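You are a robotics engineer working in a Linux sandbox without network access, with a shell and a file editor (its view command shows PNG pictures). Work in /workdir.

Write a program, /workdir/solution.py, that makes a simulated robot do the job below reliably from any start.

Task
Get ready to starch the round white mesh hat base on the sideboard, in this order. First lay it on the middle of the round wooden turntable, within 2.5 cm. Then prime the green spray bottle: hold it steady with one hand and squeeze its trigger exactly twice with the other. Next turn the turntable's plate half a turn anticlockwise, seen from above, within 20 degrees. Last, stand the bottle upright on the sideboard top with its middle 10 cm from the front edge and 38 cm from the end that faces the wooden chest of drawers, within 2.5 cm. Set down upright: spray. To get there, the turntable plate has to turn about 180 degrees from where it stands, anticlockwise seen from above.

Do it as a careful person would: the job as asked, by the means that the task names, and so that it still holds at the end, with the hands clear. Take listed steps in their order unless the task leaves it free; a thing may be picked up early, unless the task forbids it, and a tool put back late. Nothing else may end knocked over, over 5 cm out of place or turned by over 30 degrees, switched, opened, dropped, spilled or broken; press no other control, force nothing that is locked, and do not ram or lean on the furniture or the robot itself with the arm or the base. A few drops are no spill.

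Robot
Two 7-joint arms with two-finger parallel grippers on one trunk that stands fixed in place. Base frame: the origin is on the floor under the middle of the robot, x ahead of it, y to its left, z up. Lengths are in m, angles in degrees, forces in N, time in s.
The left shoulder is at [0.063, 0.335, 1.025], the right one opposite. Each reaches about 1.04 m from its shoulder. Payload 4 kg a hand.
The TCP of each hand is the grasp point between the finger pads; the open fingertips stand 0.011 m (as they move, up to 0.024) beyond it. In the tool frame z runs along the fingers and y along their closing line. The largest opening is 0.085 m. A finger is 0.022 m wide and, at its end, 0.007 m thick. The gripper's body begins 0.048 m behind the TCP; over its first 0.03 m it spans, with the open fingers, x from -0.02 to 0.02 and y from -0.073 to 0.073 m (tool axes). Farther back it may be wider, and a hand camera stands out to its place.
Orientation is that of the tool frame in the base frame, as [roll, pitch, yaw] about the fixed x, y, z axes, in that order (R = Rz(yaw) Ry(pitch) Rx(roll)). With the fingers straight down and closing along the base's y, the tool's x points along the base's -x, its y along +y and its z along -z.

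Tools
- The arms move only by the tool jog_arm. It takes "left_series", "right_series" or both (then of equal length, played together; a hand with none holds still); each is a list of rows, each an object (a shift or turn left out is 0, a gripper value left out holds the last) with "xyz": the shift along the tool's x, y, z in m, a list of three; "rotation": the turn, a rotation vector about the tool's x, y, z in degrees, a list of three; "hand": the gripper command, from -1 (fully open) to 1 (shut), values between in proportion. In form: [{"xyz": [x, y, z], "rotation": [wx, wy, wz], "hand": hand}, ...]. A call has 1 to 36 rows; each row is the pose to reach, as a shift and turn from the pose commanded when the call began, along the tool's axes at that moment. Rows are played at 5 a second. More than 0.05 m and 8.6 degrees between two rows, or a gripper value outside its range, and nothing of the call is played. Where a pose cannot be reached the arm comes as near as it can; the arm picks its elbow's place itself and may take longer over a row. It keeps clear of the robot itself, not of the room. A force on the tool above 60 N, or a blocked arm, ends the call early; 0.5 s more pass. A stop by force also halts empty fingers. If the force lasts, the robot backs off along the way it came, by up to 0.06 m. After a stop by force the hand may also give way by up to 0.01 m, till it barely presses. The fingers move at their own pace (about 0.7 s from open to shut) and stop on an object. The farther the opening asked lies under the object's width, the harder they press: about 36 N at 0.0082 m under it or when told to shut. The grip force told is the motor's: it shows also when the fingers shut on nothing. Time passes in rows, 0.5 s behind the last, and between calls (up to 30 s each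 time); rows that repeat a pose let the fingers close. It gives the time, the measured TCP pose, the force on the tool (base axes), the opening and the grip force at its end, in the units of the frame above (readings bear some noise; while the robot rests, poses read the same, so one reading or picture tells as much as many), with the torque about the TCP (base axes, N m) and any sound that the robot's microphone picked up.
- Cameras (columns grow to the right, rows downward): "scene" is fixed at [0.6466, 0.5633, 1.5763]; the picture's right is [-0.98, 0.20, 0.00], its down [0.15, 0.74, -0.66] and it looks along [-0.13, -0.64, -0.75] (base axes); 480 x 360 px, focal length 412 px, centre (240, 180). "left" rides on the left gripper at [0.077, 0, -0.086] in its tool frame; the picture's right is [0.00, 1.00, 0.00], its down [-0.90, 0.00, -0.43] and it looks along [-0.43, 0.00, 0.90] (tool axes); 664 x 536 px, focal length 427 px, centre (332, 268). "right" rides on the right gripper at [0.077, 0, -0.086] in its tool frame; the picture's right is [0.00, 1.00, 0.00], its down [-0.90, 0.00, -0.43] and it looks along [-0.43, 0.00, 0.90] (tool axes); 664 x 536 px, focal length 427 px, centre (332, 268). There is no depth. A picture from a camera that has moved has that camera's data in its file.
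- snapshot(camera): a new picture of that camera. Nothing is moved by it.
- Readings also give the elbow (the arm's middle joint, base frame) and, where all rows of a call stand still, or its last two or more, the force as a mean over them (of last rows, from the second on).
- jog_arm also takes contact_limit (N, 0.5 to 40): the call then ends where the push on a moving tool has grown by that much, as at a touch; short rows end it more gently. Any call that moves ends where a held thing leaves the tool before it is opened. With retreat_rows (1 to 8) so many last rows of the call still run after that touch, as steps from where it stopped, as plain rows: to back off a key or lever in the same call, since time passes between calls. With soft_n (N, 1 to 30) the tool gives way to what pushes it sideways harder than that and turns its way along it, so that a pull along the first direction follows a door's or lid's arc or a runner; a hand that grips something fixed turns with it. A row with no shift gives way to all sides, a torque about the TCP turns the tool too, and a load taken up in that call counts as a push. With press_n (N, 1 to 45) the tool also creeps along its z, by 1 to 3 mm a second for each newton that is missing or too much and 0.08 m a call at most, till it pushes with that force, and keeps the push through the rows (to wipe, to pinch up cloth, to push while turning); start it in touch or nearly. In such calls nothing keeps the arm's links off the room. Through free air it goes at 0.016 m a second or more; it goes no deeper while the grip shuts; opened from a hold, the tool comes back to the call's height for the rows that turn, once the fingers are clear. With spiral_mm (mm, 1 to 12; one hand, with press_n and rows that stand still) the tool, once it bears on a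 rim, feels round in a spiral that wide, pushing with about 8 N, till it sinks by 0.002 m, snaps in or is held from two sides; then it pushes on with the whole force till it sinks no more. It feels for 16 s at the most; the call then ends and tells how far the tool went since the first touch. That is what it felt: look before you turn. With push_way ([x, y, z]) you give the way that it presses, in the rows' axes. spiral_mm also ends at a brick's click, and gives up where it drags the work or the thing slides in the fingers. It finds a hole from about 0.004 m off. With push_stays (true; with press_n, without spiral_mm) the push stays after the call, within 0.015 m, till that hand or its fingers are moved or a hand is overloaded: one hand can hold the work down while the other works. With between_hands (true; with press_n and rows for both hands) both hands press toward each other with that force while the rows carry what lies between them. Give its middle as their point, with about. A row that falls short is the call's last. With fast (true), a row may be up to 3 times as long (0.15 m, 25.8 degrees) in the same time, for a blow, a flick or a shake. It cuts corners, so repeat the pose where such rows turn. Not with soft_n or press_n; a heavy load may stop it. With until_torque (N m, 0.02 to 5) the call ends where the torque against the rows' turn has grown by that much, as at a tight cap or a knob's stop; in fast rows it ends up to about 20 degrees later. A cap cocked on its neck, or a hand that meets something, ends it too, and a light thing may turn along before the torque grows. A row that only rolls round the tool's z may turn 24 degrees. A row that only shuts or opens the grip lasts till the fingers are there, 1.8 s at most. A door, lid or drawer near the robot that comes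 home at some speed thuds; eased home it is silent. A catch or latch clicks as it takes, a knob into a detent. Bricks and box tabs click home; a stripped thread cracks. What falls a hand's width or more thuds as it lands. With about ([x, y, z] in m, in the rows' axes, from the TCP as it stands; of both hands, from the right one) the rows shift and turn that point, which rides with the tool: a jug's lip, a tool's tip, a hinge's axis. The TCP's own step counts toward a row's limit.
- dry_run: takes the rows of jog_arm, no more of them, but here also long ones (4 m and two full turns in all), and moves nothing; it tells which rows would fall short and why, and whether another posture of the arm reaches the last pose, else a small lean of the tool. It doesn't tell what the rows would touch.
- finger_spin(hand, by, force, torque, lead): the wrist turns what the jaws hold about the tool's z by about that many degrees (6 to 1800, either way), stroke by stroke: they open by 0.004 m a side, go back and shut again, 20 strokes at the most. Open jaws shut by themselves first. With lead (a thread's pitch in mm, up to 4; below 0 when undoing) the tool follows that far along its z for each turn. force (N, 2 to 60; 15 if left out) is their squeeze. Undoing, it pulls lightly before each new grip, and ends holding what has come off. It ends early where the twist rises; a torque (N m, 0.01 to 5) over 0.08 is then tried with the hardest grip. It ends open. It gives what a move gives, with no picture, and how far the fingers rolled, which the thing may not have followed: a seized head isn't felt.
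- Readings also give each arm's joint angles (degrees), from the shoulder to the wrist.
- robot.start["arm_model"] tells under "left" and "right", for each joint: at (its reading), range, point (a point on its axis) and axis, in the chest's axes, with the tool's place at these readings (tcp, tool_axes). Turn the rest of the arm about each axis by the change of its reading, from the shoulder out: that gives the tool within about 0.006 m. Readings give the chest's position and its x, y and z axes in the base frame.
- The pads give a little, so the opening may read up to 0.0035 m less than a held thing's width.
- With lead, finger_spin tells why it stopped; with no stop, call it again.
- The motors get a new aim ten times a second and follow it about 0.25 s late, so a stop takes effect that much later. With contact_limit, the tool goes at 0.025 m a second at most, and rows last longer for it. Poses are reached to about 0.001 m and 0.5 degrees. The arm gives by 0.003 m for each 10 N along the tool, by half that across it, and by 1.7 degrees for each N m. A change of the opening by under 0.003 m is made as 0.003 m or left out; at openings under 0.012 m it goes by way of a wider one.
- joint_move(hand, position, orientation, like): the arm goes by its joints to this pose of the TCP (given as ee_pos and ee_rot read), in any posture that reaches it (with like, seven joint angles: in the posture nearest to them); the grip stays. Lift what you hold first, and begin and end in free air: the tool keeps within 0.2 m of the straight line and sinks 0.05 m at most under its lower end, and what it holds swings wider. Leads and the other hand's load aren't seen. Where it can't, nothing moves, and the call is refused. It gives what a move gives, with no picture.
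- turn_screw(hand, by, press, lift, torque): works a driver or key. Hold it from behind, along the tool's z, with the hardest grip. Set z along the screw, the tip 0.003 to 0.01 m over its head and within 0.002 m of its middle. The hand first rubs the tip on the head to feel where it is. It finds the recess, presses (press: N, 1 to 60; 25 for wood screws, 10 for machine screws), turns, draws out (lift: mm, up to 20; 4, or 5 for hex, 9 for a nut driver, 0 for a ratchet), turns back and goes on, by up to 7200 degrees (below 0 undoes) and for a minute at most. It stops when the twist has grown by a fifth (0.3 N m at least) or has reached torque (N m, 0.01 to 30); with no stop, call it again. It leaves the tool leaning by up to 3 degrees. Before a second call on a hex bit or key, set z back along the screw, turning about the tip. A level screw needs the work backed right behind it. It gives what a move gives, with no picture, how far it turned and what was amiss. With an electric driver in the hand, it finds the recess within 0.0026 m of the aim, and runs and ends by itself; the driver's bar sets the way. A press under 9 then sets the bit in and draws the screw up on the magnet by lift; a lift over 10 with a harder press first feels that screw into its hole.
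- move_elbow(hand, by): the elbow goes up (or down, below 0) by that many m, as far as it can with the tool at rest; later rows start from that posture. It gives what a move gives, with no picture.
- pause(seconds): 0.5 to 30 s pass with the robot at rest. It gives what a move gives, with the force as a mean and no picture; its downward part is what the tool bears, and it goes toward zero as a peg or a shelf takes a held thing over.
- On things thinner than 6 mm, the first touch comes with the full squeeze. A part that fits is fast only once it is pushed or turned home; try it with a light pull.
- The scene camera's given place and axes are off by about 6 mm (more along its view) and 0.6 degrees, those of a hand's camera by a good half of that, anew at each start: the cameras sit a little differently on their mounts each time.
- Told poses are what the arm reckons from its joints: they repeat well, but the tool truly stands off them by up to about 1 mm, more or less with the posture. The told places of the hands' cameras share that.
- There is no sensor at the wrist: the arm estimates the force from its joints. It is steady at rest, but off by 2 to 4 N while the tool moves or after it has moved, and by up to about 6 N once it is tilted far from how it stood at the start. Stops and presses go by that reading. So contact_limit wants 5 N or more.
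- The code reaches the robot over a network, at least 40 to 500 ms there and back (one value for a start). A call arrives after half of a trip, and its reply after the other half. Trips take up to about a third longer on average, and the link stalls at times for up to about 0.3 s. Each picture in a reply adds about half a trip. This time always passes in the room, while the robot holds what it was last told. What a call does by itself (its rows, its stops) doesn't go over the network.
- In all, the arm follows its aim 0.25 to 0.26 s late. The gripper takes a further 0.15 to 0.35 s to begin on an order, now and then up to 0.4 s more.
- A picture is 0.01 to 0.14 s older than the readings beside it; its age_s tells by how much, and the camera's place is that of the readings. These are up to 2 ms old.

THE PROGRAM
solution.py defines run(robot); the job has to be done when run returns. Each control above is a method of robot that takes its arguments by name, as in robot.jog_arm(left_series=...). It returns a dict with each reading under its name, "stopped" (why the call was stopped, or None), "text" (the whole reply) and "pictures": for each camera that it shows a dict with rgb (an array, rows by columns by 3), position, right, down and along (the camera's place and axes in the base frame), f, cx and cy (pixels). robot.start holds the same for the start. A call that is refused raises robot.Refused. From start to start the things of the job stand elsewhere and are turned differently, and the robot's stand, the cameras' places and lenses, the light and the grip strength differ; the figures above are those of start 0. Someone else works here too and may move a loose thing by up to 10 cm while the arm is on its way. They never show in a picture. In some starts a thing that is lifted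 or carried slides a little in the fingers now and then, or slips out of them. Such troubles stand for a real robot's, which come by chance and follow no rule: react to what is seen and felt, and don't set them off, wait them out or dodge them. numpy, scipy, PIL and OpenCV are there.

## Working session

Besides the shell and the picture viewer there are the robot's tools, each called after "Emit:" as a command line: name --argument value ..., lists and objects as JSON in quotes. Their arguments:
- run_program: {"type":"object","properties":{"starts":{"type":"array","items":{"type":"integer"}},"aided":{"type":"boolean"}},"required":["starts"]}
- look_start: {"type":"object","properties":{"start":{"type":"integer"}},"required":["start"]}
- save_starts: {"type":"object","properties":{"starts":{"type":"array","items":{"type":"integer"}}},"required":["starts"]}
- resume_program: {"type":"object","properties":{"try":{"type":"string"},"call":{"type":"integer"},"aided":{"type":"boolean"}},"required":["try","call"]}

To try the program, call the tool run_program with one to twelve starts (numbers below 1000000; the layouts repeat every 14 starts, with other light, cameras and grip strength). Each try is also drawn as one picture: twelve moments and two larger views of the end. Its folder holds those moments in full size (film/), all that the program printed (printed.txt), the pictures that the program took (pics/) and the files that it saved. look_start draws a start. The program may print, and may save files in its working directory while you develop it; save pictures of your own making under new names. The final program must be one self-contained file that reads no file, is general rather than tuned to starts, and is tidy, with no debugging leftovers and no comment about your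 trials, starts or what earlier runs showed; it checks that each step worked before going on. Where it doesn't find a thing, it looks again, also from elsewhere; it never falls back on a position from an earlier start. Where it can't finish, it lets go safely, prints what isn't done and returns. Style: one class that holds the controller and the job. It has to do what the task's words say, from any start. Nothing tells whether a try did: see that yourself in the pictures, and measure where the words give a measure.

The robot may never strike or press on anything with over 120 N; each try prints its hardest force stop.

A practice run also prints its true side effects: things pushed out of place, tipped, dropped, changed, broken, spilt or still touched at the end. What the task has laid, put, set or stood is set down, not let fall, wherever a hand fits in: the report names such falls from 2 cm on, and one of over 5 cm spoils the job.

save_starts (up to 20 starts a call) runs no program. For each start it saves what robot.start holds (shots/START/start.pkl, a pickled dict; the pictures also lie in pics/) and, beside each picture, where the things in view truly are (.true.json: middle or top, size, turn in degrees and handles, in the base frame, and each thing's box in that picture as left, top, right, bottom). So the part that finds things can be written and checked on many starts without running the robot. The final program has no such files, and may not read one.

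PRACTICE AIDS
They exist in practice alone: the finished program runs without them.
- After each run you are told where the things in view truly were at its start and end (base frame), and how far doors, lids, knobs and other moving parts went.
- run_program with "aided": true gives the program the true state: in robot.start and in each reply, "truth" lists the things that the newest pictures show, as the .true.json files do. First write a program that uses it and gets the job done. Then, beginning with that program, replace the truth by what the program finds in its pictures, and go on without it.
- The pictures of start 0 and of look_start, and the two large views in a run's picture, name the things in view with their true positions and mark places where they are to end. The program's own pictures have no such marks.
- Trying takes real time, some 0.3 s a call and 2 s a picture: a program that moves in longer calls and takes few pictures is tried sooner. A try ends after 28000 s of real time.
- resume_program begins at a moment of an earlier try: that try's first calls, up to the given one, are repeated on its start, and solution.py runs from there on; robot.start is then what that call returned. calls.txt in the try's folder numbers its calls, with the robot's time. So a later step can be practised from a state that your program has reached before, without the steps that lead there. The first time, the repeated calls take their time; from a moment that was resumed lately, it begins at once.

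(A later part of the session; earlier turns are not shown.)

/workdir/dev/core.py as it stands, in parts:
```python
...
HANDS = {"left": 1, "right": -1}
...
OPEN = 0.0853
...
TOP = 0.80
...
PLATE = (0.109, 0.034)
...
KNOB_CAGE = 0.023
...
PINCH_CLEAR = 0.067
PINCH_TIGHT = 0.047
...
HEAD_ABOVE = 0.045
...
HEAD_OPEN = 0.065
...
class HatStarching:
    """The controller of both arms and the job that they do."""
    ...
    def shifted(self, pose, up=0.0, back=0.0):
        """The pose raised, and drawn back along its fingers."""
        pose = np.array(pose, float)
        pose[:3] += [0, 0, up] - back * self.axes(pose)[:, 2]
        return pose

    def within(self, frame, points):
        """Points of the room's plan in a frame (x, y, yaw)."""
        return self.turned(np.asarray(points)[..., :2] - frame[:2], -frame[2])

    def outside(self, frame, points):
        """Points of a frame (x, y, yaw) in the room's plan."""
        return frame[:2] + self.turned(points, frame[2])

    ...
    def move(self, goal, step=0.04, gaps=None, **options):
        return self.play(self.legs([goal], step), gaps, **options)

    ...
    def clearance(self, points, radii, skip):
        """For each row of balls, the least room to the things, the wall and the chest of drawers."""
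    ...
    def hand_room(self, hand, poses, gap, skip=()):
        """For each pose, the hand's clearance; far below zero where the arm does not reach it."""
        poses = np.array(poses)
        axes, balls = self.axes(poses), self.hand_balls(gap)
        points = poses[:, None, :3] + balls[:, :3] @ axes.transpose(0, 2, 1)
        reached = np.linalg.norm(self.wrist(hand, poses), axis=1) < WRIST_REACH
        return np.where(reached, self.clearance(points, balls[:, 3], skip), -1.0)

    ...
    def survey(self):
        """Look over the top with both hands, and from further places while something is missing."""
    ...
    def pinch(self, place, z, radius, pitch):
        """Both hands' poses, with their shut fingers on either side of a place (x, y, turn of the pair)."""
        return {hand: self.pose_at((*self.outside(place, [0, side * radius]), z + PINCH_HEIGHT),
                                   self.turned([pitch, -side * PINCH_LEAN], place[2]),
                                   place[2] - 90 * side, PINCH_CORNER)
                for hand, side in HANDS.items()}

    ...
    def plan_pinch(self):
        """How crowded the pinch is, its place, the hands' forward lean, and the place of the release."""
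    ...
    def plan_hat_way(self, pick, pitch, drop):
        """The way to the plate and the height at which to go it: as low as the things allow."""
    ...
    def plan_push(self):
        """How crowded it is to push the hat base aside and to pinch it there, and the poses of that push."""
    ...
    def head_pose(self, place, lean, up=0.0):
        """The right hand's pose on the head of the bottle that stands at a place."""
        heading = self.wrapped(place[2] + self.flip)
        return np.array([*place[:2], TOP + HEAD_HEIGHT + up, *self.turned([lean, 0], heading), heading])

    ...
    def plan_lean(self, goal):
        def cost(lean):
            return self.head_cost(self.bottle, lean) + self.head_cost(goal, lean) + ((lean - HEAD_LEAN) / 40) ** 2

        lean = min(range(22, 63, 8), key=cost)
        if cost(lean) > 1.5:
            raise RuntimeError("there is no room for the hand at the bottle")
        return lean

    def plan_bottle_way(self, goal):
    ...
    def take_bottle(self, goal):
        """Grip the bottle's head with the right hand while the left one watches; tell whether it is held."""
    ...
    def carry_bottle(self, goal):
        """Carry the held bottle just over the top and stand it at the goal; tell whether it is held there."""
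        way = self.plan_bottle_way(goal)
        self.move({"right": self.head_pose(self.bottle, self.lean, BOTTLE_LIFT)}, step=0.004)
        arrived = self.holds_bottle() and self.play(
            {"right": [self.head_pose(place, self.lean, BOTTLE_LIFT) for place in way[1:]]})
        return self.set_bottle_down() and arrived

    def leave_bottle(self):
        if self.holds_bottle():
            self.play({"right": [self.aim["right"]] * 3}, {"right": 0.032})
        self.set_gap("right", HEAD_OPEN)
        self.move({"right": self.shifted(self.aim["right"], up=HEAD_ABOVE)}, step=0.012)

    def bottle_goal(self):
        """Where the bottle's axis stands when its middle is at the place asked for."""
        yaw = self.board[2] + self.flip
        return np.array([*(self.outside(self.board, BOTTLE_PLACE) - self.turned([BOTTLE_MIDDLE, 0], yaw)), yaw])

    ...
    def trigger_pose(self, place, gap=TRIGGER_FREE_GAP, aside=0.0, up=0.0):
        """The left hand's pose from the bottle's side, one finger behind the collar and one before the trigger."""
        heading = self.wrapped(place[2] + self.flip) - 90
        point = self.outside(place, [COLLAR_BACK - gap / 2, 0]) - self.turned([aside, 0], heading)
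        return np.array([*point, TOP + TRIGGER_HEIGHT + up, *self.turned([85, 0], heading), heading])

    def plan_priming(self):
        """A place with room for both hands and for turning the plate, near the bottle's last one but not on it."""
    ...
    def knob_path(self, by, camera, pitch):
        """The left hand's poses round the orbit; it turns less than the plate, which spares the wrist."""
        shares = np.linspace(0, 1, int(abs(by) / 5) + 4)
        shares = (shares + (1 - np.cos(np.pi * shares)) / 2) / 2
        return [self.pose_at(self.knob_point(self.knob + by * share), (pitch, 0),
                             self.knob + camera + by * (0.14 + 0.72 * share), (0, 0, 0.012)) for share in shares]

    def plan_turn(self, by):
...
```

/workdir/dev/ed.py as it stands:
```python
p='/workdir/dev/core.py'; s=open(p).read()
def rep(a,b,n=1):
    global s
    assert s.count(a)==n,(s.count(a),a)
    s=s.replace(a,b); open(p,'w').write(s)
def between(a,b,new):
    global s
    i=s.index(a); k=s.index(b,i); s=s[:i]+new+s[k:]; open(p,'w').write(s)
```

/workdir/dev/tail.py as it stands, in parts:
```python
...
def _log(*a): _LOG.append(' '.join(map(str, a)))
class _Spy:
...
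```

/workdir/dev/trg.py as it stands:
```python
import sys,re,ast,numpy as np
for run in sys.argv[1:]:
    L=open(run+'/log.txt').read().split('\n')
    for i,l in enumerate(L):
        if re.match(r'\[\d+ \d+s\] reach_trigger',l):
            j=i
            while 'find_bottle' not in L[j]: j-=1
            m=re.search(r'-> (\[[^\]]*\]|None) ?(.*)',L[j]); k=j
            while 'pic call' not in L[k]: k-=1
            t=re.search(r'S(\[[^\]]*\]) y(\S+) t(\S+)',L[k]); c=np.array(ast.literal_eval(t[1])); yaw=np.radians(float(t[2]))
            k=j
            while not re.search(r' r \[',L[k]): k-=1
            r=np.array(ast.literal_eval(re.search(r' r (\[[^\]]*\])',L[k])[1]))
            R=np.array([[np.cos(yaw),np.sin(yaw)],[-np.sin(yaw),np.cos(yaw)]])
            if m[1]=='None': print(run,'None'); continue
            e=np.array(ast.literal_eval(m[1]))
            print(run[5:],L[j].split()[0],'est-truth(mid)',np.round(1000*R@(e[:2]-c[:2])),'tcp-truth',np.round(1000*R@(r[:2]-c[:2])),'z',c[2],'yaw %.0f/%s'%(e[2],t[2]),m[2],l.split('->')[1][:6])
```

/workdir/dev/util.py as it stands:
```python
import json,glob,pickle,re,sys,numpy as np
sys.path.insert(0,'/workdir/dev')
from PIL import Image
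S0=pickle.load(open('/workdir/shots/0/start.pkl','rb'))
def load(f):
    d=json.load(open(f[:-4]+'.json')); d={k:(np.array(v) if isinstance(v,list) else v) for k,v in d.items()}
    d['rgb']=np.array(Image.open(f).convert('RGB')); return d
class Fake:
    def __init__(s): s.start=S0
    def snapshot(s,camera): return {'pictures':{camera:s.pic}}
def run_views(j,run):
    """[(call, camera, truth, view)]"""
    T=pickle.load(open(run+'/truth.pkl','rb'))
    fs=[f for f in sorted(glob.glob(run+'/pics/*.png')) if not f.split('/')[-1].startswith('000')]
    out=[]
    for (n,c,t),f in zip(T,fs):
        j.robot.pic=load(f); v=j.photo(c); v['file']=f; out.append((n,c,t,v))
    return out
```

```bash
cd /workdir/dev; nproc; cat > mc.py <<'E'
import sys; sys.path.insert(0,'/workdir/dev')
from util import *
from core import *
from multiprocessing import Pool
def make(seed):
    rng=np.random.default_rng(seed); j=HatStarching(Fake()); U=rng.uniform
    B=np.array([rng.choice([.48,.53,.58]),rng.choice([.25,.30,.35,.40],p=[.1,.35,.35,.2])]); P=np.array([.17,-.16]); t=np.array([.09,-.55]); d=lambda a,b:np.linalg.norm(a-b)
    while True:
        h=np.array([U(.045,.2),U(-.46,-.31)]); s=np.array([U(.12,.37),U(-.61,-.40)])
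        jar=np.array([U(.25,.365),-.38]) if U()<.5 else np.array([.31,U(-.44,-.32)])
        if d(h,jar)>.13 and d(h,s)>.125 and d(s,jar)>.102 and d(s,t)>.092 and d(h,t)>.105 and d(h,P)>.176: break
    j.board=np.array([*B,0]); j.plate=B+P; j.cloth_edge=-.65; j.knob=180.; j.hat=np.array([*(B+h),TOP]); j.bottle=np.array([*(B+s+[.009,0]),0.]); j.jar=B+jar; j.timer=B+t
    return j,'B%s h%s s%s j%s'%tuple(np.round(x,2) for x in(B,h,s,jar))
def case(seed):
    j,txt=make(seed); o={}
    try:
        n=0
        for _ in range(5):
            cost,pick,pitch,drop=j.plan_pinch()
            pc,push=j.plan_push() if cost>.5 else (np.inf,None)
            if pc<min(cost-.1,1.0):
                d=(push[-1]-push[0])[:2]; d*=1-.01/np.linalg.norm(d); o['push']=min(o.get('push',1),j.hand_room('right',push,0,('hat',)).min()); j.hat[:2]+=d; n+=1
            elif cost>1.2: raise RuntimeError('hat %.2f %.2f'%(cost,pc))
            else: break
        o['pinch']=min(j.hand_room(h,[j.shifted(p,u) for u in np.arange(0,.11,.02)],0,('hat',)).min() for h,p in j.pinch(pick,TOP,PINCH_CLEAR,pitch).items())
        way,z=j.plan_hat_way(pick,pitch,drop)
        o['hatway']=min(j.hand_room(h,[j.pinch(p,z,PINCH_TIGHT,pitch)[h] for p in way],0,('hat','plate')).min() for h in HANDS)
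        j.hat=np.array([*j.plate,TOP+PLATE[1]])
        spot=j.plan_priming(); j.lean=j.plan_lean(spot); txt+=' spot %s lean %d'%(np.round([*j.within(j.board,spot),spot[2]],2),j.lean)
        o['head']=j.hand_room('right',[j.head_pose(j.bottle,j.lean,u) for u in np.linspace(0,HEAD_ABOVE,4)],HEAD_OPEN,('bottle',)).min()
        def carry(goal,tag):
            way=j.plan_bottle_way(goal)
            pts=np.array([np.column_stack([j.outside(p,np.vstack([q for _,q in j.bottle_parts])[:,:2]),TOP+.01+np.vstack([q for _,q in j.bottle_parts])[:,2]]) for p in way])
            o[tag+'body']=j.clearance(pts,0,('bottle',)).min(); o[tag+'hand']=j.hand_room('right',[j.head_pose(p,j.lean,.01) for p in way],.029,('bottle',)).min()
            j.bottle=goal
        carry(spot,'c1')
        o['trig']=j.hand_room('left',[j.trigger_pose(spot,aside=a,up=max(0,2*a-.2)) for a in np.arange(0,.15,.02)],OPEN,('bottle',)).min()
        path=j.knob_path(180,*j.plan_turn(180))
        o['turn']=j.hand_room('left',path,KNOB_CAGE,('knob','plate')).min()
        j.knob=0.; carry(j.bottle_goal(),'c2')
    except RuntimeError as e: o['fail']=str(e)
    return seed,txt,o
if __name__=='__main__':
    with Pool() as p: R=p.map(case,range(int(sys.argv[1])))
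    print(len(R),'fail',sum('fail' in o for *_,o in R),'push',sum('push' in o for *_,o in R))
    for k in ('push','pinch','hatway','head','c1body','c1hand','trig','turn','c2body','c2hand'):
        print(k,np.round(1000*np.percentile([o[k] for *_,o in R if k in o],[0,1,5,50])))
    for s,t,o in R:
        bad={k:(v if isinstance(v,str) else round(1000*v)) for k,v in o.items() if isinstance(v,str) or v<.006}
        if bad: print(s,t,bad)
E
time OMP_NUM_THREADS=1 OPENBLAS_NUM_THREADS=1 python3 mc.py 600 | head -70
```

```text
2
600 fail 1 push 70
push [ 5. 10. 21. 28.]
pinch [-1000. -1000.     7.    21.]
hatway [-0.  7. 12. 25.]
head [18. 22. 28. 69.]
c1body [ 7. 13. 18. 32.]
c1hand [25. 29. 34. 70.]
trig [38. 38. 38. 38.]
turn [ 5.  5. 11. 16.]
c2body [55. 56. 56. 56.]
c2hand [ 80.  84. 100. 137.]
53 B[0.58 0.35] h[ 0.1  -0.32] s[ 0.15 -0.47] j[ 0.31 -0.36] spot [ 0.11 -0.43 16.  ] lean 38 {'hatway': 5}
72 B[0.58 0.25] h[ 0.08 -0.44] s[ 0.3  -0.54] j[ 0.31 -0.43] spot [ 0.11 -0.43 16.  ] lean 38 {'turn': 5}
80 B[0.58 0.25] h[ 0.05 -0.37] s[ 0.27 -0.56] j[ 0.31 -0.35] spot [ 0.11 -0.43 16.  ] lean 38 {'turn': 5}
83 B[0.58 0.25] h[ 0.14 -0.41] s[ 0.21 -0.56] j[ 0.31 -0.39] spot [ 0.11 -0.43 16.  ] lean 38 {'turn': 5}
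99 B[0.58 0.35] h[ 0.12 -0.37] s[ 0.35 -0.56] j[ 0.29 -0.38] spot [ 0.11 -0.43 16.  ] lean 54 {'pinch': -1000}
130 B[0.58 0.25] h[ 0.09 -0.4 ] s[ 0.31 -0.51] j[ 0.31 -0.38] spot [ 0.11 -0.43 16.  ] lean 38 {'turn': 5}
136 B[0.58 0.25] h[ 0.07 -0.34] s[ 0.25 -0.58] j[ 0.31 -0.38] spot [ 0.11 -0.43 16.  ] lean 38 {'turn': 5}
156 B[0.58 0.25] h[ 0.09 -0.34] s[ 0.22 -0.52] j[ 0.34 -0.38] spot [ 0.11 -0.43 16.  ] lean 38 {'turn': 5}
157 B[0.48 0.4 ] h[ 0.18 -0.36] s[ 0.17 -0.6 ] j[ 0.35 -0.38] spot [ 0.11 -0.43 16.  ] lean 38 {'pinch': -1000}
180 B[0.48 0.35] h[ 0.18 -0.43] s[ 0.27 -0.54] j[ 0.34 -0.38] spot [ 0.11 -0.43 16.  ] lean 38 {'hatway': 0}
195 B[0.48 0.25] h[ 0.17 -0.41] s[ 0.27 -0.57] j[ 0.32 -0.38] spot [ 0.11 -0.43 16.  ] lean 38 {'pinch': -1000}
199 B[0.53 0.35] h[ 0.17 -0.43] s[ 0.37 -0.53] j[ 0.31 -0.4 ] spot [ 0.11 -0.43 16.  ] lean 46 {'pinch': -1000}
211 B[0.48 0.3 ] h[ 0.08 -0.36] s[ 0.2 -0.4] j[ 0.31 -0.37] spot [ 0.11 -0.43 16.  ] lean 38 {'hatway': 4}
215 B[0.58 0.25] h[ 0.18 -0.41] s[ 0.2  -0.56] j[ 0.32 -0.38] spot [ 0.11 -0.43 16.  ] lean 38 {'turn': 5}
219 B[0.48 0.3 ] h[ 0.16 -0.42] s[ 0.24 -0.6 ] j[ 0.35 -0.38] spot [ 0.11 -0.43 16.  ] lean 38 {'pinch': -1000}
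235 B[0.58 0.25] h[ 0.06 -0.44] s[ 0.34 -0.54] j[ 0.31 -0.4 ] spot [ 0.11 -0.43 16.  ] lean 46 {'turn': 5}
236 B[0.53 0.3 ] h[ 0.19 -0.35] s[ 0.22 -0.48] j[ 0.32 -0.38] spot [ 0.11 -0.43 16.  ] lean 38 {'pinch': -1000}
237 B[0.58 0.25] h[ 0.08 -0.34] s[ 0.33 -0.59] j[ 0.28 -0.38] spot [ 0.11 -0.43 16.  ] lean 46 {'turn': 5}
240 B[0.58 0.25] h[ 0.08 -0.4 ] s[ 0.25 -0.6 ] j[ 0.33 -0.38] spot [ 0.11 -0.43 16.  ] lean 38 {'turn': 5}
254 B[0.48 0.35] h[ 0.16 -0.43] s[ 0.26 -0.51] j[ 0.31 -0.35] spot [ 0.11 -0.43 16.  ] lean 38 {'pinch': -1000}
262 B[0.58 0.35] h[ 0.18 -0.34] s[ 0.34 -0.6 ] j[ 0.32 -0.38] spot [ 0.11 -0.43 16.  ] lean 46 {'pinch': -1000}
265 B[0.58 0.25] h[ 0.17 -0.35] s[ 0.32 -0.57] j[ 0.3  -0.38] spot [ 0.11 -0.43 16.  ] lean 46 {'turn': 5}
266 B[0.53 0.35] h[ 0.11 -0.39] s[ 0.25 -0.59] j[ 0.31 -0.38] spot [ 0.11 -0.43 16.  ] lean 38 {'pinch': -1000}
276 B[0.53 0.25] h[ 0.1  -0.33] s[ 0.13 -0.46] j[ 0.31 -0.41] spot [ 0.11 -0.43 16.  ] lean 38 {'hatway': 2}
338 B[0.53 0.4 ] h[ 0.12 -0.37] s[ 0.34 -0.58] j[ 0.31 -0.43] spot [ 0.11 -0.43 16.  ] lean 38 {'pinch': -1000}
342 B[0.58 0.35] h[ 0.1 -0.4] s[ 0.22 -0.5 ] j[ 0.31 -0.43] spot [ 0.11 -0.43 16.  ] lean 38 {'pinch': -1000}
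383 B[0.48 0.4 ] h[ 0.13 -0.44] s[ 0.31 -0.6 ] j[ 0.31 -0.38] spot [ 0.11 -0.43 16.  ] lean 38 {'pinch': 5}
396 B[0.53 0.3 ] h[ 0.09 -0.42] s[ 0.19 -0.6 ] j[ 0.34 -0.38] spot [ 0.11 -0.43 16.  ] lean 38 {'pinch': -1000}
406 B[0.58 0.25] h[ 0.15 -0.4 ] s[ 0.25 -0.56] j[ 0.31 -0.39] spot [ 0.11 -0.43 16.  ] lean 38 {'turn': 5}
488 B[0.58 0.25] h[ 0.17 -0.41] s[ 0.35 -0.58] j[ 0.31 -0.34] spot [ 0.11 -0.43 16.  ] lean 46 {'turn': 5}
497 B[0.48 0.35] h[ 0.17 -0.38] s[ 0.3 -0.5] j[ 0.36 -0.38] spot [ 0.11 -0.43 16.  ] lean 38 {'pinch': -1000}
504 B[0.58 0.25] h[ 0.07 -0.34] s[ 0.25 -0.49] j[ 0.31 -0.38] spot [ 0.11 -0.43 16.  ] lean 38 {'turn': 5}
507 B[0.58 0.3 ] h[ 0.2  -0.34] s[ 0.36 -0.51] j[ 0.34 -0.38] spot [ 0.11 -0.43 16.  ] lean 54 {'push': 5}
508 B[0.53 0.3 ] h[ 0.06 -0.35] s[ 0.18 -0.41] j[ 0.34 -0.38] spot [ 0.11 -0.43 16.  ] lean 38 {'hatway': 2}
517 B[0.53 0.3 ] h[ 0.08 -0.44] s[ 0.37 -0.47] j[ 0.27 -0.38] spot [ 0.11 -0.43 16.  ] lean 46 {'pinch': -1000}
518 B[0.48 0.4 ] h[ 0.11 -0.35] s[ 0.19 -0.56] j[ 0.31 -0.38] spot [ 0.11 -0.43 16.  ] lean 38 {'pinch': 6}
519 B[0.58 0.25] h[ 0.08 -0.41] s[ 0.24 -0.59] j[ 0.31 -0.42] spot [ 0.11 -0.43 16.  ] lean 38 {'turn': 5}
525 B[0.58 0.25] h[ 0.18 -0.34] s[ 0.21 -0.51] j[ 0.31 -0.44] spot [ 0.11 -0.43 16.  ] lean 38 {'turn': 5}
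532 B[0.58 0.25] h[ 0.05 -0.33] s[ 0.31 -0.52] j[ 0.3  -0.38] spot [ 0.11 -0.43 16.  ] lean 38 {'turn': 5}
536 B[0.58 0.25] h[ 0.06 -0.33] s[ 0.23 -0.61] j[ 0.33 -0.38] spot [ 0.11 -0.43 16.  ] lean 38 {'turn': 5}
560 B[0.58 0.25] h[ 0.06 -0.43] s[ 0.23 -0.56] j[ 0.29 -0.38] spot [ 0.11 -0.43 16.  ] lean 38 {'turn': 5}
565 B[0.58 0.35] h[ 0.2  -0.34] s[ 0.18 -0.5 ] j[ 0.31 -0.42] {'fail': 'hat 1.80 1.60'}
582 B[0.58 0.3 ] h[ 0.1  -0.44] s[ 0.32 -0.46] j[ 0.31 -0.34] spot [ 0.11 -0.43 16.  ] lean 46 {'pinch': -1000}
587 B[0.58 0.25] h[ 0.17 -0.41] s[ 0.36 -0.58] j[ 0.31 -0.34] spot [ 0.11 -0.43 16.  ] lean 46 {'turn': 5}
595 B[0.58 0.4 ] h[ 0.12 -0.36] s[ 0.32 -0.52] j[ 0.35 -0.38] spot [ 0.11 -0.43 16.  ] lean 46 {'pinch': -1000}
597 B[0.58 0.35] h[ 0.11 -0.34] s[ 0.26 -0.58] j[ 0.31 -0.4 ] spot [ 0.11 -0.43 16.  ] lean 38 {'pinch': -1000}
real	4m53.322s
user	9m25.271s
sys	0m0.698s
```

```bash
cd /workdir; cat > dev/tail_flip.py <<'E'

def run(robot):
    spy = _Spy(robot)
    try:
        x = [t for t in robot.start['truth'] if t['name'] == 'starch spray'][0]['centre'][0]
        yaw = {0.793: 100, 0.887: -75, 0.731: 130, 0.718: None}[round(x, 3)]
        j = HatStarching(spy)
        if yaw is not None:
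            j.survey()
            goal = np.array([*j.outside(j.board, [0.25, -0.56]), yaw])
            if j.take_bottle(j.bottle):
                j.lean = 38
                j.carry_bottle(goal)
                j.leave_bottle()
        _log('==== prelude over')
        j.run()
    finally:
        open('log.txt', 'w').write('\n'.join(_LOG) + '\n')
        pickle.dump(spy.pics, open('truth.pkl', 'wb'))
E
cat dev/core.py dev/tail.py dev/tail_flip.py > solution.py
```

```text
(no output)
```

Emit:
run_program --starts '[202,0,8,13]' --aided true

```text
start 202: the program ran to its end; ended at 228 s after 116 calls; force stops 0; side effects: none; picture: runs/020_start202/film.png
truly, at the start (base frame, m): buckram hat base middle [0.593, -0.049, 0.814], turned -172.0 degrees; turntable top [0.7, 0.14, 0.834], turned -90.0 degrees; starch spray middle [0.718, -0.24, 0.912], turned 0.0 degrees; spray starch bottle trigger middle [0.688, -0.24, 0.98], turned to -0.0 degrees (shut 0.0, open 20.0); turntable plate middle [0.699, 0.14, 0.827], turned to 0.0 degrees (shut 0.0, open 360.0); timer dial middle [0.62, -0.25, 0.848], turned to 0.0 degrees (shut 0.0, open 355.0); kitchen timer middle [0.62, -0.25, 0.817], turned -90.0 degrees; hook pot middle [0.62, 0.49, 0.999], turned -90.0 degrees; wooden jar lid middle [0.84, -0.109, 0.967], turned -90.0 degrees
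truly, at the end (base frame, m): buckram hat base middle [0.696, 0.137, 0.848], turned 22.0 degrees; turntable top [0.7, 0.14, 0.834], turned 94.0 degrees; starch spray middle [0.633, -0.075, 0.912], turned 0.0 degrees; spray starch bottle trigger middle [0.602, -0.075, 0.98], turned to -0.0 degrees (shut 0.0, open 20.0); turntable plate middle [0.701, 0.14, 0.827], turned to 183.6 degrees (shut 0.0, open 360.0); sideboard top top [0.738, -0.4, 0.8], turned -90.0 degrees; wooden jar lid middle [0.84, -0.109, 0.967], turned -90.0 degrees; timer dial middle [0.62, -0.25, 0.848], turned to 0.0 degrees (shut 0.0, open 355.0); kitchen timer middle [0.62, -0.25, 0.817], turned -90.0 degrees; notions jar middle [0.84, -0.109, 0.882], turned -90.0 degrees
truly, parts that move: spray starch bottle trigger turns from 0 (shut) to 20 (open) degrees: -0 at the start, -0 to 20 on the way, -0 at the end; turntable plate turns from 0 (shut) to 360 (open) degrees: 0 at the start, 0 to 183.6 on the way, 183.6 at the end; timer dial turns from 0 (shut) to 355 (open) degrees: 0 at the start, 0 to 0 on the way, 0 at the end; top sideboard drawer slides from 0 (shut) to 308 (open) mm: 0 at the start, 0 to 0 on the way, 0 at the end
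The job is done.

start 0: the program crashed; ended at 0 s after 0 calls; force stops 0; side effects: none; picture: runs/020_start0/film.png
truly, at the start (base frame, m): buckram hat base middle [0.626, 0.004, 0.814], turned 175.0 degrees; turntable top [0.75, 0.19, 0.834], turned -90.0 degrees; starch spray middle [0.794, -0.246, 0.912], turned 0.0 degrees; spray starch bottle trigger middle [0.763, -0.246, 0.98], turned to -0.0 degrees (shut 0.0, open 20.0); turntable plate middle [0.749, 0.19, 0.827], turned to 0.0 degrees (shut 0.0, open 360.0); sideboard top top [0.788, -0.35, 0.8], turned -90.0 degrees; timer dial middle [0.67, -0.2, 0.848], turned to 0.0 degrees (shut 0.0, open 355.0); kitchen timer middle [0.67, -0.2, 0.817], turned -90.0 degrees; wooden jar lid middle [0.849, -0.03, 0.967], turned -90.0 degrees
truly, at the end (base frame, m): buckram hat base middle [0.626, 0.004, 0.814], turned 175.0 degrees; turntable top [0.75, 0.19, 0.834], turned -90.0 degrees; starch spray middle [0.794, -0.246, 0.912], turned 0.0 degrees; spray starch bottle trigger middle [0.763, -0.246, 0.98], turned to -0.0 degrees (shut 0.0, open 20.0); turntable plate middle [0.749, 0.19, 0.827], turned to 0.0 degrees (shut 0.0, open 360.0); sideboard top top [0.788, -0.35, 0.8], turned -90.0 degrees; timer dial middle [0.67, -0.2, 0.848], turned to 0.0 degrees (shut 0.0, open 355.0); kitchen timer middle [0.67, -0.2, 0.817], turned -90.0 degrees; wooden jar lid middle [0.849, -0.03, 0.967], turned -90.0 degrees
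truly, parts that move: spray starch bottle trigger turns from 0 (shut) to 20 (open) degrees: -0 at the start, -0 to -0 on the way, -0 at the end; turntable plate turns from 0 (shut) to 360 (open) degrees: 0 at the start, 0 to 0 on the way, 0 at the end; timer dial turns from 0 (shut) to 355 (open) degrees: 0 at the start, 0 to 0 on the way, 0 at the end
Traceback (most recent call last):
  File "solution.py", line 1045, in run
    yaw = {0.793: 100, 0.887: -75, 0.731: 130, 0.718: None}[round(x, 3)]
          ~~~~~~~~~~~~~~~~~~~~~~~~~~~~~~~~~~~~~~~~~~~~~~~~~^^^^^^^^^^^^^
KeyError: 0.794

start 8: the program ran to its end; ended at 121 s after 69 calls; force stops 0; side effects: none; picture: runs/020_start8/film.png
truly, at the start (base frame, m): buckram hat base middle [0.645, -0.11, 0.814], turned -11.0 degrees; turntable top [0.75, 0.14, 0.834], turned -90.0 degrees; starch spray middle [0.887, -0.254, 0.912], turned 0.0 degrees; spray starch bottle trigger middle [0.857, -0.254, 0.98], turned to -0.0 degrees (shut 0.0, open 20.0); turntable plate middle [0.749, 0.14, 0.827], turned to 0.0 degrees (shut 0.0, open 360.0); sideboard top top [0.788, -0.4, 0.8], turned -90.0 degrees
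truly, at the end (base frame, m): buckram hat base middle [0.753, 0.14, 0.848], turned 19.0 degrees; turntable top [0.75, 0.14, 0.834], turned -91.0 degrees; starch spray middle [0.798, -0.293, 0.912], turned -65.0 degrees; spray starch bottle trigger middle [0.785, -0.265, 0.98], turned to -0.0 degrees (shut 0.0, open 20.0); turntable plate middle [0.749, 0.14, 0.827], turned to -1.0 degrees (shut 0.0, open 360.0); sideboard top top [0.788, -0.4, 0.8], turned -90.0 degrees; wooden jar lid middle [0.838, -0.08, 0.967], turned -90.0 degrees; timer dial middle [0.67, -0.25, 0.848], turned to 0.0 degrees (shut 0.0, open 355.0); kitchen timer middle [0.67, -0.25, 0.817], turned -90.0 degrees; notions jar middle [0.838, -0.08, 0.882], turned -90.0 degrees
truly, parts that move: spray starch bottle trigger turns from 0 (shut) to 20 (open) degrees: -0 at the start, -0 to -0 on the way, -0 at the end; turntable plate turns from 0 (shut) to 360 (open) degrees: 0 at the start, -1 to 0.6 on the way, -1 at the end; timer dial turns from 0 (shut) to 355 (open) degrees: 0 at the start, 0 to 0 on the way, 0 at the end; top sideboard drawer slides from 0 (shut) to 308 (open) mm: 0 at the start, 0 to 0 on the way, 0 at the end; left sideboard door turns from 0 (shut) to 108 (open) degrees: 0 at the start, 0 to 0 on the way, 0 at the end
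Stopped: there is no room for the hand at the bottle. Not done: priming the bottle; turning the plate; standing the bottle at its place; leaving everything as asked.

start 13: the program ran to its end; ended at 139 s after 66 calls; force stops 0; side effects: none; picture: runs/020_start13/film.png
truly, at the start (base frame, m): buckram hat base middle [0.643, -0.056, 0.814], turned -89.0 degrees; turntable top [0.75, 0.14, 0.834], turned -90.0 degrees; starch spray middle [0.731, -0.163, 0.912], turned 0.0 degrees; spray starch bottle trigger middle [0.7, -0.163, 0.98], turned to -0.0 degrees (shut 0.0, open 20.0); turntable plate middle [0.749, 0.14, 0.827], turned to 0.0 degrees (shut 0.0, open 360.0); sideboard top top [0.788, -0.4, 0.8], turned -90.0 degrees; timer dial middle [0.67, -0.25, 0.848], turned to 0.0 degrees (shut 0.0, open 355.0); kitchen timer middle [0.67, -0.25, 0.817], turned -90.0 degrees; hook pot middle [0.67, 0.49, 0.999], turned -90.0 degrees
truly, at the end (base frame, m): buckram hat base middle [0.745, 0.14, 0.848], turned -79.0 degrees; turntable top [0.75, 0.14, 0.834], turned -90.0 degrees; starch spray middle [0.733, -0.205, 0.912], turned 96.0 degrees; spray starch bottle trigger middle [0.736, -0.236, 0.98], turned to -0.0 degrees (shut 0.0, open 20.0); turntable plate middle [0.749, 0.14, 0.827], turned to 0.0 degrees (shut 0.0, open 360.0); sideboard top top [0.788, -0.4, 0.8], turned -90.0 degrees; timer dial middle [0.67, -0.25, 0.848], turned to 0.0 degrees (shut 0.0, open 355.0); wooden jar lid middle [0.89, -0.037, 0.967], turned -90.0 degrees; kitchen timer middle [0.67, -0.25, 0.817], turned -90.0 degrees
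truly, parts that move: spray starch bottle trigger turns from 0 (shut) to 20 (open) degrees: -0 at the start, -0 to -0 on the way, -0 at the end; turntable plate turns from 0 (shut) to 360 (open) degrees: 0 at the start, 0 to 0 on the way, 0 at the end; timer dial turns from 0 (shut) to 355 (open) degrees: 0 at the start, 0 to 0 on the way, 0 at the end; top sideboard drawer slides from 0 (shut) to 308 (open) mm: 0 at the start, 0 to 0 on the way, 0 at the end; left sideboard door turns from 0 (shut) to 108 (open) degrees: 0 at the start, 0 to 0 on the way, 0 at the end
Stopped: there is no room for the hand at the bottle. Not done: priming the bottle; turning the plate; standing the bottle at its place; leaving everything as asked.
```

```bash
cd /workdir; python3 - <<'E'
import sys; sys.path.insert(0,'dev')
from ed import *
rep('min(range(22, 63, 8), key=cost)','min(range(6, 71, 8), key=cost)')
E
cat > dev/tail_flip.py <<'E'

def run(robot):
    spy = _Spy(robot)
    try:
        x = [t for t in robot.start['truth'] if t['name'] == 'starch spray'][0]['centre'][0]
        yaw, at = {0.72: (175, (0.14, -0.45)), 0.84: (95, (0.19, -0.55)), 0.90: (-65, (0.19, -0.55))}[round(x, 2)]
        j = HatStarching(spy)
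        j.survey()
        goal = np.array([*j.outside(j.board, at), 0])
        if j.take_bottle(goal):
            j.carry_bottle(goal); j.leave_bottle()
        j.survey()
        j.plan_lean = lambda goal: 0
        if j.take_bottle(goal):
            j.move({'right': j.head_pose(j.bottle, 0, .01)}, step=.004)
            p = j.head_pose(j.bottle, 0, .01); p[5] = yaw
            j.move({'right': p}); p[2] -= .01
            j.move({'right': p}, step=.002); j.leave_bottle()
        del j.plan_lean
        _log('==== prelude over')
        j.run()
    finally:
        open('log.txt', 'w').write('\n'.join(_LOG) + '\n')
        pickle.dump(spy.pics, open('truth.pkl', 'wb'))
E
cat dev/core.py dev/tail.py dev/tail_flip.py > solution.py
```

```text
(no output)
```

Emit:
run_program --starts '[6,7,1]' --aided true

```text
start 6: the program ran to its end; ended at 281 s after 143 calls; force stops 0; side effects: none; picture: runs/021_start6/film.png
truly, at the start (base frame, m): buckram hat base middle [0.593, -0.049, 0.814], turned -172.0 degrees; turntable top [0.7, 0.14, 0.834], turned -90.0 degrees; starch spray middle [0.718, -0.24, 0.912], turned 0.0 degrees; spray starch bottle trigger middle [0.688, -0.24, 0.98], turned to -0.0 degrees (shut 0.0, open 20.0); turntable plate middle [0.699, 0.14, 0.827], turned to 0.0 degrees (shut 0.0, open 360.0); timer dial middle [0.62, -0.25, 0.848], turned to 0.0 degrees (shut 0.0, open 355.0); kitchen timer middle [0.62, -0.25, 0.817], turned -90.0 degrees; hook pot middle [0.62, 0.49, 0.999], turned -90.0 degrees
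truly, at the end (base frame, m): buckram hat base middle [0.701, 0.144, 0.848], turned 37.0 degrees; turntable top [0.7, 0.14, 0.834], turned 88.0 degrees; starch spray middle [0.633, -0.083, 0.912], turned -180.0 degrees; spray starch bottle trigger middle [0.664, -0.083, 0.98], turned to -0.0 degrees (shut 0.0, open 20.0); turntable plate middle [0.701, 0.14, 0.827], turned to 178.3 degrees (shut 0.0, open 360.0); sideboard top top [0.738, -0.4, 0.8], turned -90.0 degrees; wooden jar lid middle [0.84, -0.109, 0.967], turned -90.0 degrees; timer dial middle [0.62, -0.25, 0.848], turned to 0.0 degrees (shut 0.0, open 355.0); kitchen timer middle [0.62, -0.25, 0.817], turned -90.0 degrees; notions jar middle [0.84, -0.109, 0.882], turned -90.0 degrees
truly, parts that move: spray starch bottle trigger turns from 0 (shut) to 20 (open) degrees: -0 at the start, -0 to 20 on the way, -0 at the end; turntable plate turns from 0 (shut) to 360 (open) degrees: 0 at the start, 0 to 178.3 on the way, 178.3 at the end; timer dial turns from 0 (shut) to 355 (open) degrees: 0 at the start, 0 to 0 on the way, 0 at the end; top sideboard drawer slides from 0 (shut) to 308 (open) mm: 0 at the start, 0 to 0 on the way, 0 at the end; left sideboard door turns from 0 (shut) to 108 (open) degrees: 0 at the start, 0 to 0 on the way, 0 at the end
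The job is done.

start 7: the program ran to its end; ended at 287 s after 145 calls; force stops 0; side effects: none; picture: runs/021_start7/film.png
truly, at the start (base frame, m): buckram hat base middle [0.68, -0.087, 0.814], turned 2.0 degrees; turntable top [0.7, 0.19, 0.834], turned -90.0 degrees; starch spray middle [0.84, -0.219, 0.912], turned 0.0 degrees; spray starch bottle trigger middle [0.809, -0.219, 0.98], turned to -0.0 degrees (shut 0.0, open 20.0); turntable plate middle [0.699, 0.19, 0.827], turned to 0.0 degrees (shut 0.0, open 360.0); sideboard top top [0.738, -0.35, 0.8], turned -90.0 degrees; timer dial middle [0.62, -0.2, 0.848], turned to 0.0 degrees (shut 0.0, open 355.0); crochet hook middle [0.631, 0.533, 1.017], turned 5.0 degrees; hook pot middle [0.62, 0.54, 0.999], turned -90.0 degrees; crochet hook middle [0.63, 0.549, 1.017], turned 5.0 degrees
truly, at the end (base frame, m): buckram hat base middle [0.698, 0.191, 0.848], turned -128.0 degrees; turntable top [0.7, 0.19, 0.834], turned 90.0 degrees; starch spray middle [0.626, -0.033, 0.912], turned 0.0 degrees; spray starch bottle trigger middle [0.595, -0.033, 0.98], turned to -0.0 degrees (shut 0.0, open 20.0); turntable plate middle [0.701, 0.19, 0.827], turned to 179.9 degrees (shut 0.0, open 360.0); sideboard top top [0.738, -0.35, 0.8], turned -90.0 degrees; wooden jar lid middle [0.809, -0.03, 0.967], turned -90.0 degrees; timer dial middle [0.62, -0.2, 0.848], turned to 0.0 degrees (shut 0.0, open 355.0); hook pot middle [0.62, 0.54, 0.999], turned -90.0 degrees; kitchen timer middle [0.62, -0.2, 0.817], turned -90.0 degrees; notions jar middle [0.809, -0.03, 0.882], turned -90.0 degrees
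truly, parts that move: spray starch bottle trigger turns from 0 (shut) to 20 (open) degrees: -0 at the start, -0 to 20 on the way, -0 at the end; turntable plate turns from 0 (shut) to 360 (open) degrees: 0 at the start, 0 to 179.9 on the way, 179.9 at the end; timer dial turns from 0 (shut) to 355 (open) degrees: 0 at the start, 0 to 0 on the way, 0 at the end; top sideboard drawer slides from 0 (shut) to 308 (open) mm: 0 at the start, 0 to 0 on the way, 0 at the end; left sideboard door turns from 0 (shut) to 108 (open) degrees: 0 at the start, 0 to 0 on the way, 0 at the end; top right chest drawer slides from 0 (shut) to 343 (open) mm: 0 at the start, 0 to 0 on the way, 0 at the end
The job is done.

start 1: the program ran to its end; ended at 293 s after 156 calls; force stops 0; side effects: none; picture: runs/021_start1/film.png
truly, at the start (base frame, m): buckram hat base middle [0.585, -0.141, 0.814], turned -87.0 degrees; turntable top [0.7, 0.14, 0.834], turned -90.0 degrees; starch spray middle [0.899, -0.194, 0.912], turned 0.0 degrees; spray starch bottle trigger middle [0.869, -0.194, 0.98], turned to -0.0 degrees (shut 0.0, open 20.0); turntable plate middle [0.699, 0.14, 0.827], turned to 0.0 degrees (shut 0.0, open 360.0); sideboard top top [0.738, -0.4, 0.8], turned -90.0 degrees; timer dial middle [0.62, -0.25, 0.848], turned to 0.0 degrees (shut 0.0, open 355.0)
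truly, at the end (base frame, m): buckram hat base middle [0.706, 0.137, 0.848], turned 136.0 degrees; turntable top [0.7, 0.14, 0.834], turned 92.0 degrees; starch spray middle [0.618, -0.077, 0.912], turned 0.0 degrees; spray starch bottle trigger middle [0.587, -0.077, 0.98], turned to -0.0 degrees (shut 0.0, open 20.0); turntable plate middle [0.701, 0.14, 0.827], turned to 181.7 degrees (shut 0.0, open 360.0); sideboard top top [0.738, -0.4, 0.8], turned -90.0 degrees; crochet hook middle [0.631, 0.483, 1.017], turned 5.0 degrees; crochet hook middle [0.63, 0.499, 1.017], turned 5.0 degrees; hook pot middle [0.62, 0.49, 0.999], turned -90.0 degrees; timer dial middle [0.62, -0.25, 0.848], turned to 0.0 degrees (shut 0.0, open 355.0); wooden jar lid middle [0.882, -0.08, 0.967], turned -90.0 degrees; kitchen timer middle [0.62, -0.25, 0.817], turned -90.0 degrees; desk lamp plug middle [0.937, 0.48, 1.12], turned -90.0 degrees
truly, parts that move: spray starch bottle trigger turns from 0 (shut) to 20 (open) degrees: -0 at the start, -0 to 20 on the way, -0 at the end; turntable plate turns from 0 (shut) to 360 (open) degrees: 0 at the start, -0.1 to 181.7 on the way, 181.7 at the end; timer dial turns from 0 (shut) to 355 (open) degrees: 0 at the start, 0 to 0 on the way, 0 at the end; top sideboard drawer slides from 0 (shut) to 308 (open) mm: 0 at the start, 0 to 0 on the way, 0 at the end; left sideboard door turns from 0 (shut) to 108 (open) degrees: 0 at the start, 0 to 0 on the way, 0 at the end; top right chest drawer slides from 0 (shut) to 343 (open) mm: 0 at the start, 0 to 0 on the way, 0 at the end
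The job is done.
```

```bash
cd /workdir; python3 dev/sm.py runs/020_start202 runs/021_*; for r in runs/021_*; do echo $r; sed -n '/prelude over/,$p' $r/log.txt | grep "find_bottle\|plan_lean\|plan_priming" | head -6 | cut -c1-150; done; python3 dev/trg.py runs/020_start202 runs/021_*
```

```text
020_start202 hat 5 plate 183.6 bottle [3 5] tilt 0 clicks ['click', 'click'] l:q7/11 r:q6/30 F7 n(hat 1 take 2 carry 2 knob 1 views 4) mesh ['1.02'] ['52:play', '52:carry_bottle', '104:play', '104:carry_bottle']
021_start1 hat 6 plate 181.7 bottle [-12   3] tilt 0 clicks ['click', 'click'] l:q7/11 r:q6/0 F9 n(hat 1 take 4 carry 3 knob 1 views 6) mesh ['1.12'] ['39:play', '39:take_bottle', '93:play', '93:carry_bottle']
021_start6 hat 4 plate 178.3 bottle [ 3 -3] tilt 0 clicks ['click', 'click'] l:q7/11 r:q6/6 F10 n(hat 1 take 3 carry 3 knob 1 views 5) mesh ['1.07'] []
021_start7 hat 2 plate 179.9 bottle [-4 -3] tilt 0 clicks ['click', 'click'] l:q7/15 r:q6/0 F9 n(hat 1 take 3 carry 3 knob 1 views 6) mesh ['1.14'] ['38:play', '38:take_bottle']
runs/021_start1
[47 88s] find_bottle -> [0.709, -0.246, -1.204] (0 0.769 0.3384 0.7181)
[79 137s] find_bottle -> [0.709, -0.246, -1.354] (0 0.7652 0.3272 0.7026)
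[80 144s] plan_priming -> [0.631, -0.131, 16.0] 
[80 144s] plan_lean -> 38 
[84 151s] find_bottle -> [0.71, -0.246, 1.301] (0.6832 0.6901)
[104 186s] find_bottle -> [0.633, -0.13, 18.096] (0.3027 0.5591 0.6544 0.7552)
runs/021_start6
[57 110s] find_bottle -> [0.662, -0.161, 172.809] (0.2925 0.6566 0.7627 0.6589)
[87 160s] find_bottle -> [0.661, -0.161, 172.821] (0.2908 0.6586 0.7675 0.6519)
[89 168s] plan_priming -> [0.637, -0.139, -164.0] 
[89 168s] plan_lean -> 38 
[93 175s] find_bottle -> [0.661, -0.16, 174.156] (0.7608 0.6974)
[104 194s] find_bottle -> [0.638, -0.14, -168.022] (0.8186)
runs/021_start7
[46 87s] find_bottle -> [0.717, -0.202, -1.013] (0.1779 0.7101 0.8226 0.7351)
[58 117s] find_bottle -> [0.717, -0.201, 0.1] (0.1711 0.7199 0.7998 0.7503)
[89 169s] find_bottle -> [0.717, -0.201, 0.1] (0.08943 0.7213 0.8096 0.7475)
[90 175s] plan_priming -> [0.638, -0.086, 16.0] 
[90 175s] plan_lean -> 38 
[94 183s] find_bottle -> [0.718, -0.201, -1.945] (0.7556 0.6525)
020_start202 [76 est-truth(mid) [  6. -16.] tcp-truth [ 9. -0.] z 0.912 yaw 13/14.0 (0.7729)  [0.64
021_start1 [117 est-truth(mid) [11.  7.] tcp-truth [10.  2.] z 0.912 yaw 16/17.0 (0.8017)  [0.63
021_start6 [104 est-truth(mid) [10.  2.] tcp-truth [10.  1.] z 0.912 yaw -168/-163.0 (0.8186)  [0.63
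021_start7 [106 est-truth(mid) [ 7. -3.] tcp-truth [8. 1.] z 0.913 yaw 18/16.0 (0.8456)  [0.63
```

```bash
cd /workdir; cp dev/core.py solution.py; python3 -m pyflakes solution.py 2>&1 | head; awk 'length>120{print FILENAME": "FNR": "length}' solution.py; python3 - <<'E'
import re,ast
s=open('/workdir/solution.py').read(); t=ast.parse(s)
names=[n.targets[0].id for n in t.body if isinstance(n,ast.Assign)]+[f.name for c in t.body if isinstance(c,ast.ClassDef) for f in c.body if isinstance(f,ast.FunctionDef)]
print('unused:',[n for n in names if len(re.findall(r'\b%s\b'%n,s))<2])
print([l.strip() for l in s.split('\n') if re.search(r'open\(|truth|print\(|pickle|start\b',l)])
E
```

```text
python3.13: No module named pyflakes
unused: ['__init__']
['self.reading = robot.start', '"""Take the measured pose as the one from which the next rows start."""', 'for hand, (start, leg) in legs.items():', 'paths[hand] += [start + leg * k / count for k in range(1, count + 1)]', 'def ways(start, end, step):', 'corner = (start + end) / 2 + 2 * np.array([*bend, 0])', 'length = np.linalg.norm((corner - start)[:2]) + np.linalg.norm((end - corner)[:2])', 'count = int(max(length / step, abs(end[2] - start[2]) / 3)) + 3', 'yield np.hypot(*bend), (1 - t) ** 2 * start + 2 * t * (1 - t) * corner + t ** 2 * end', 'print("The job is done.")', 'print(f"Stopped: {trouble}. Not done: {\'; \'.join(name for name, _ in steps)}.")']
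```

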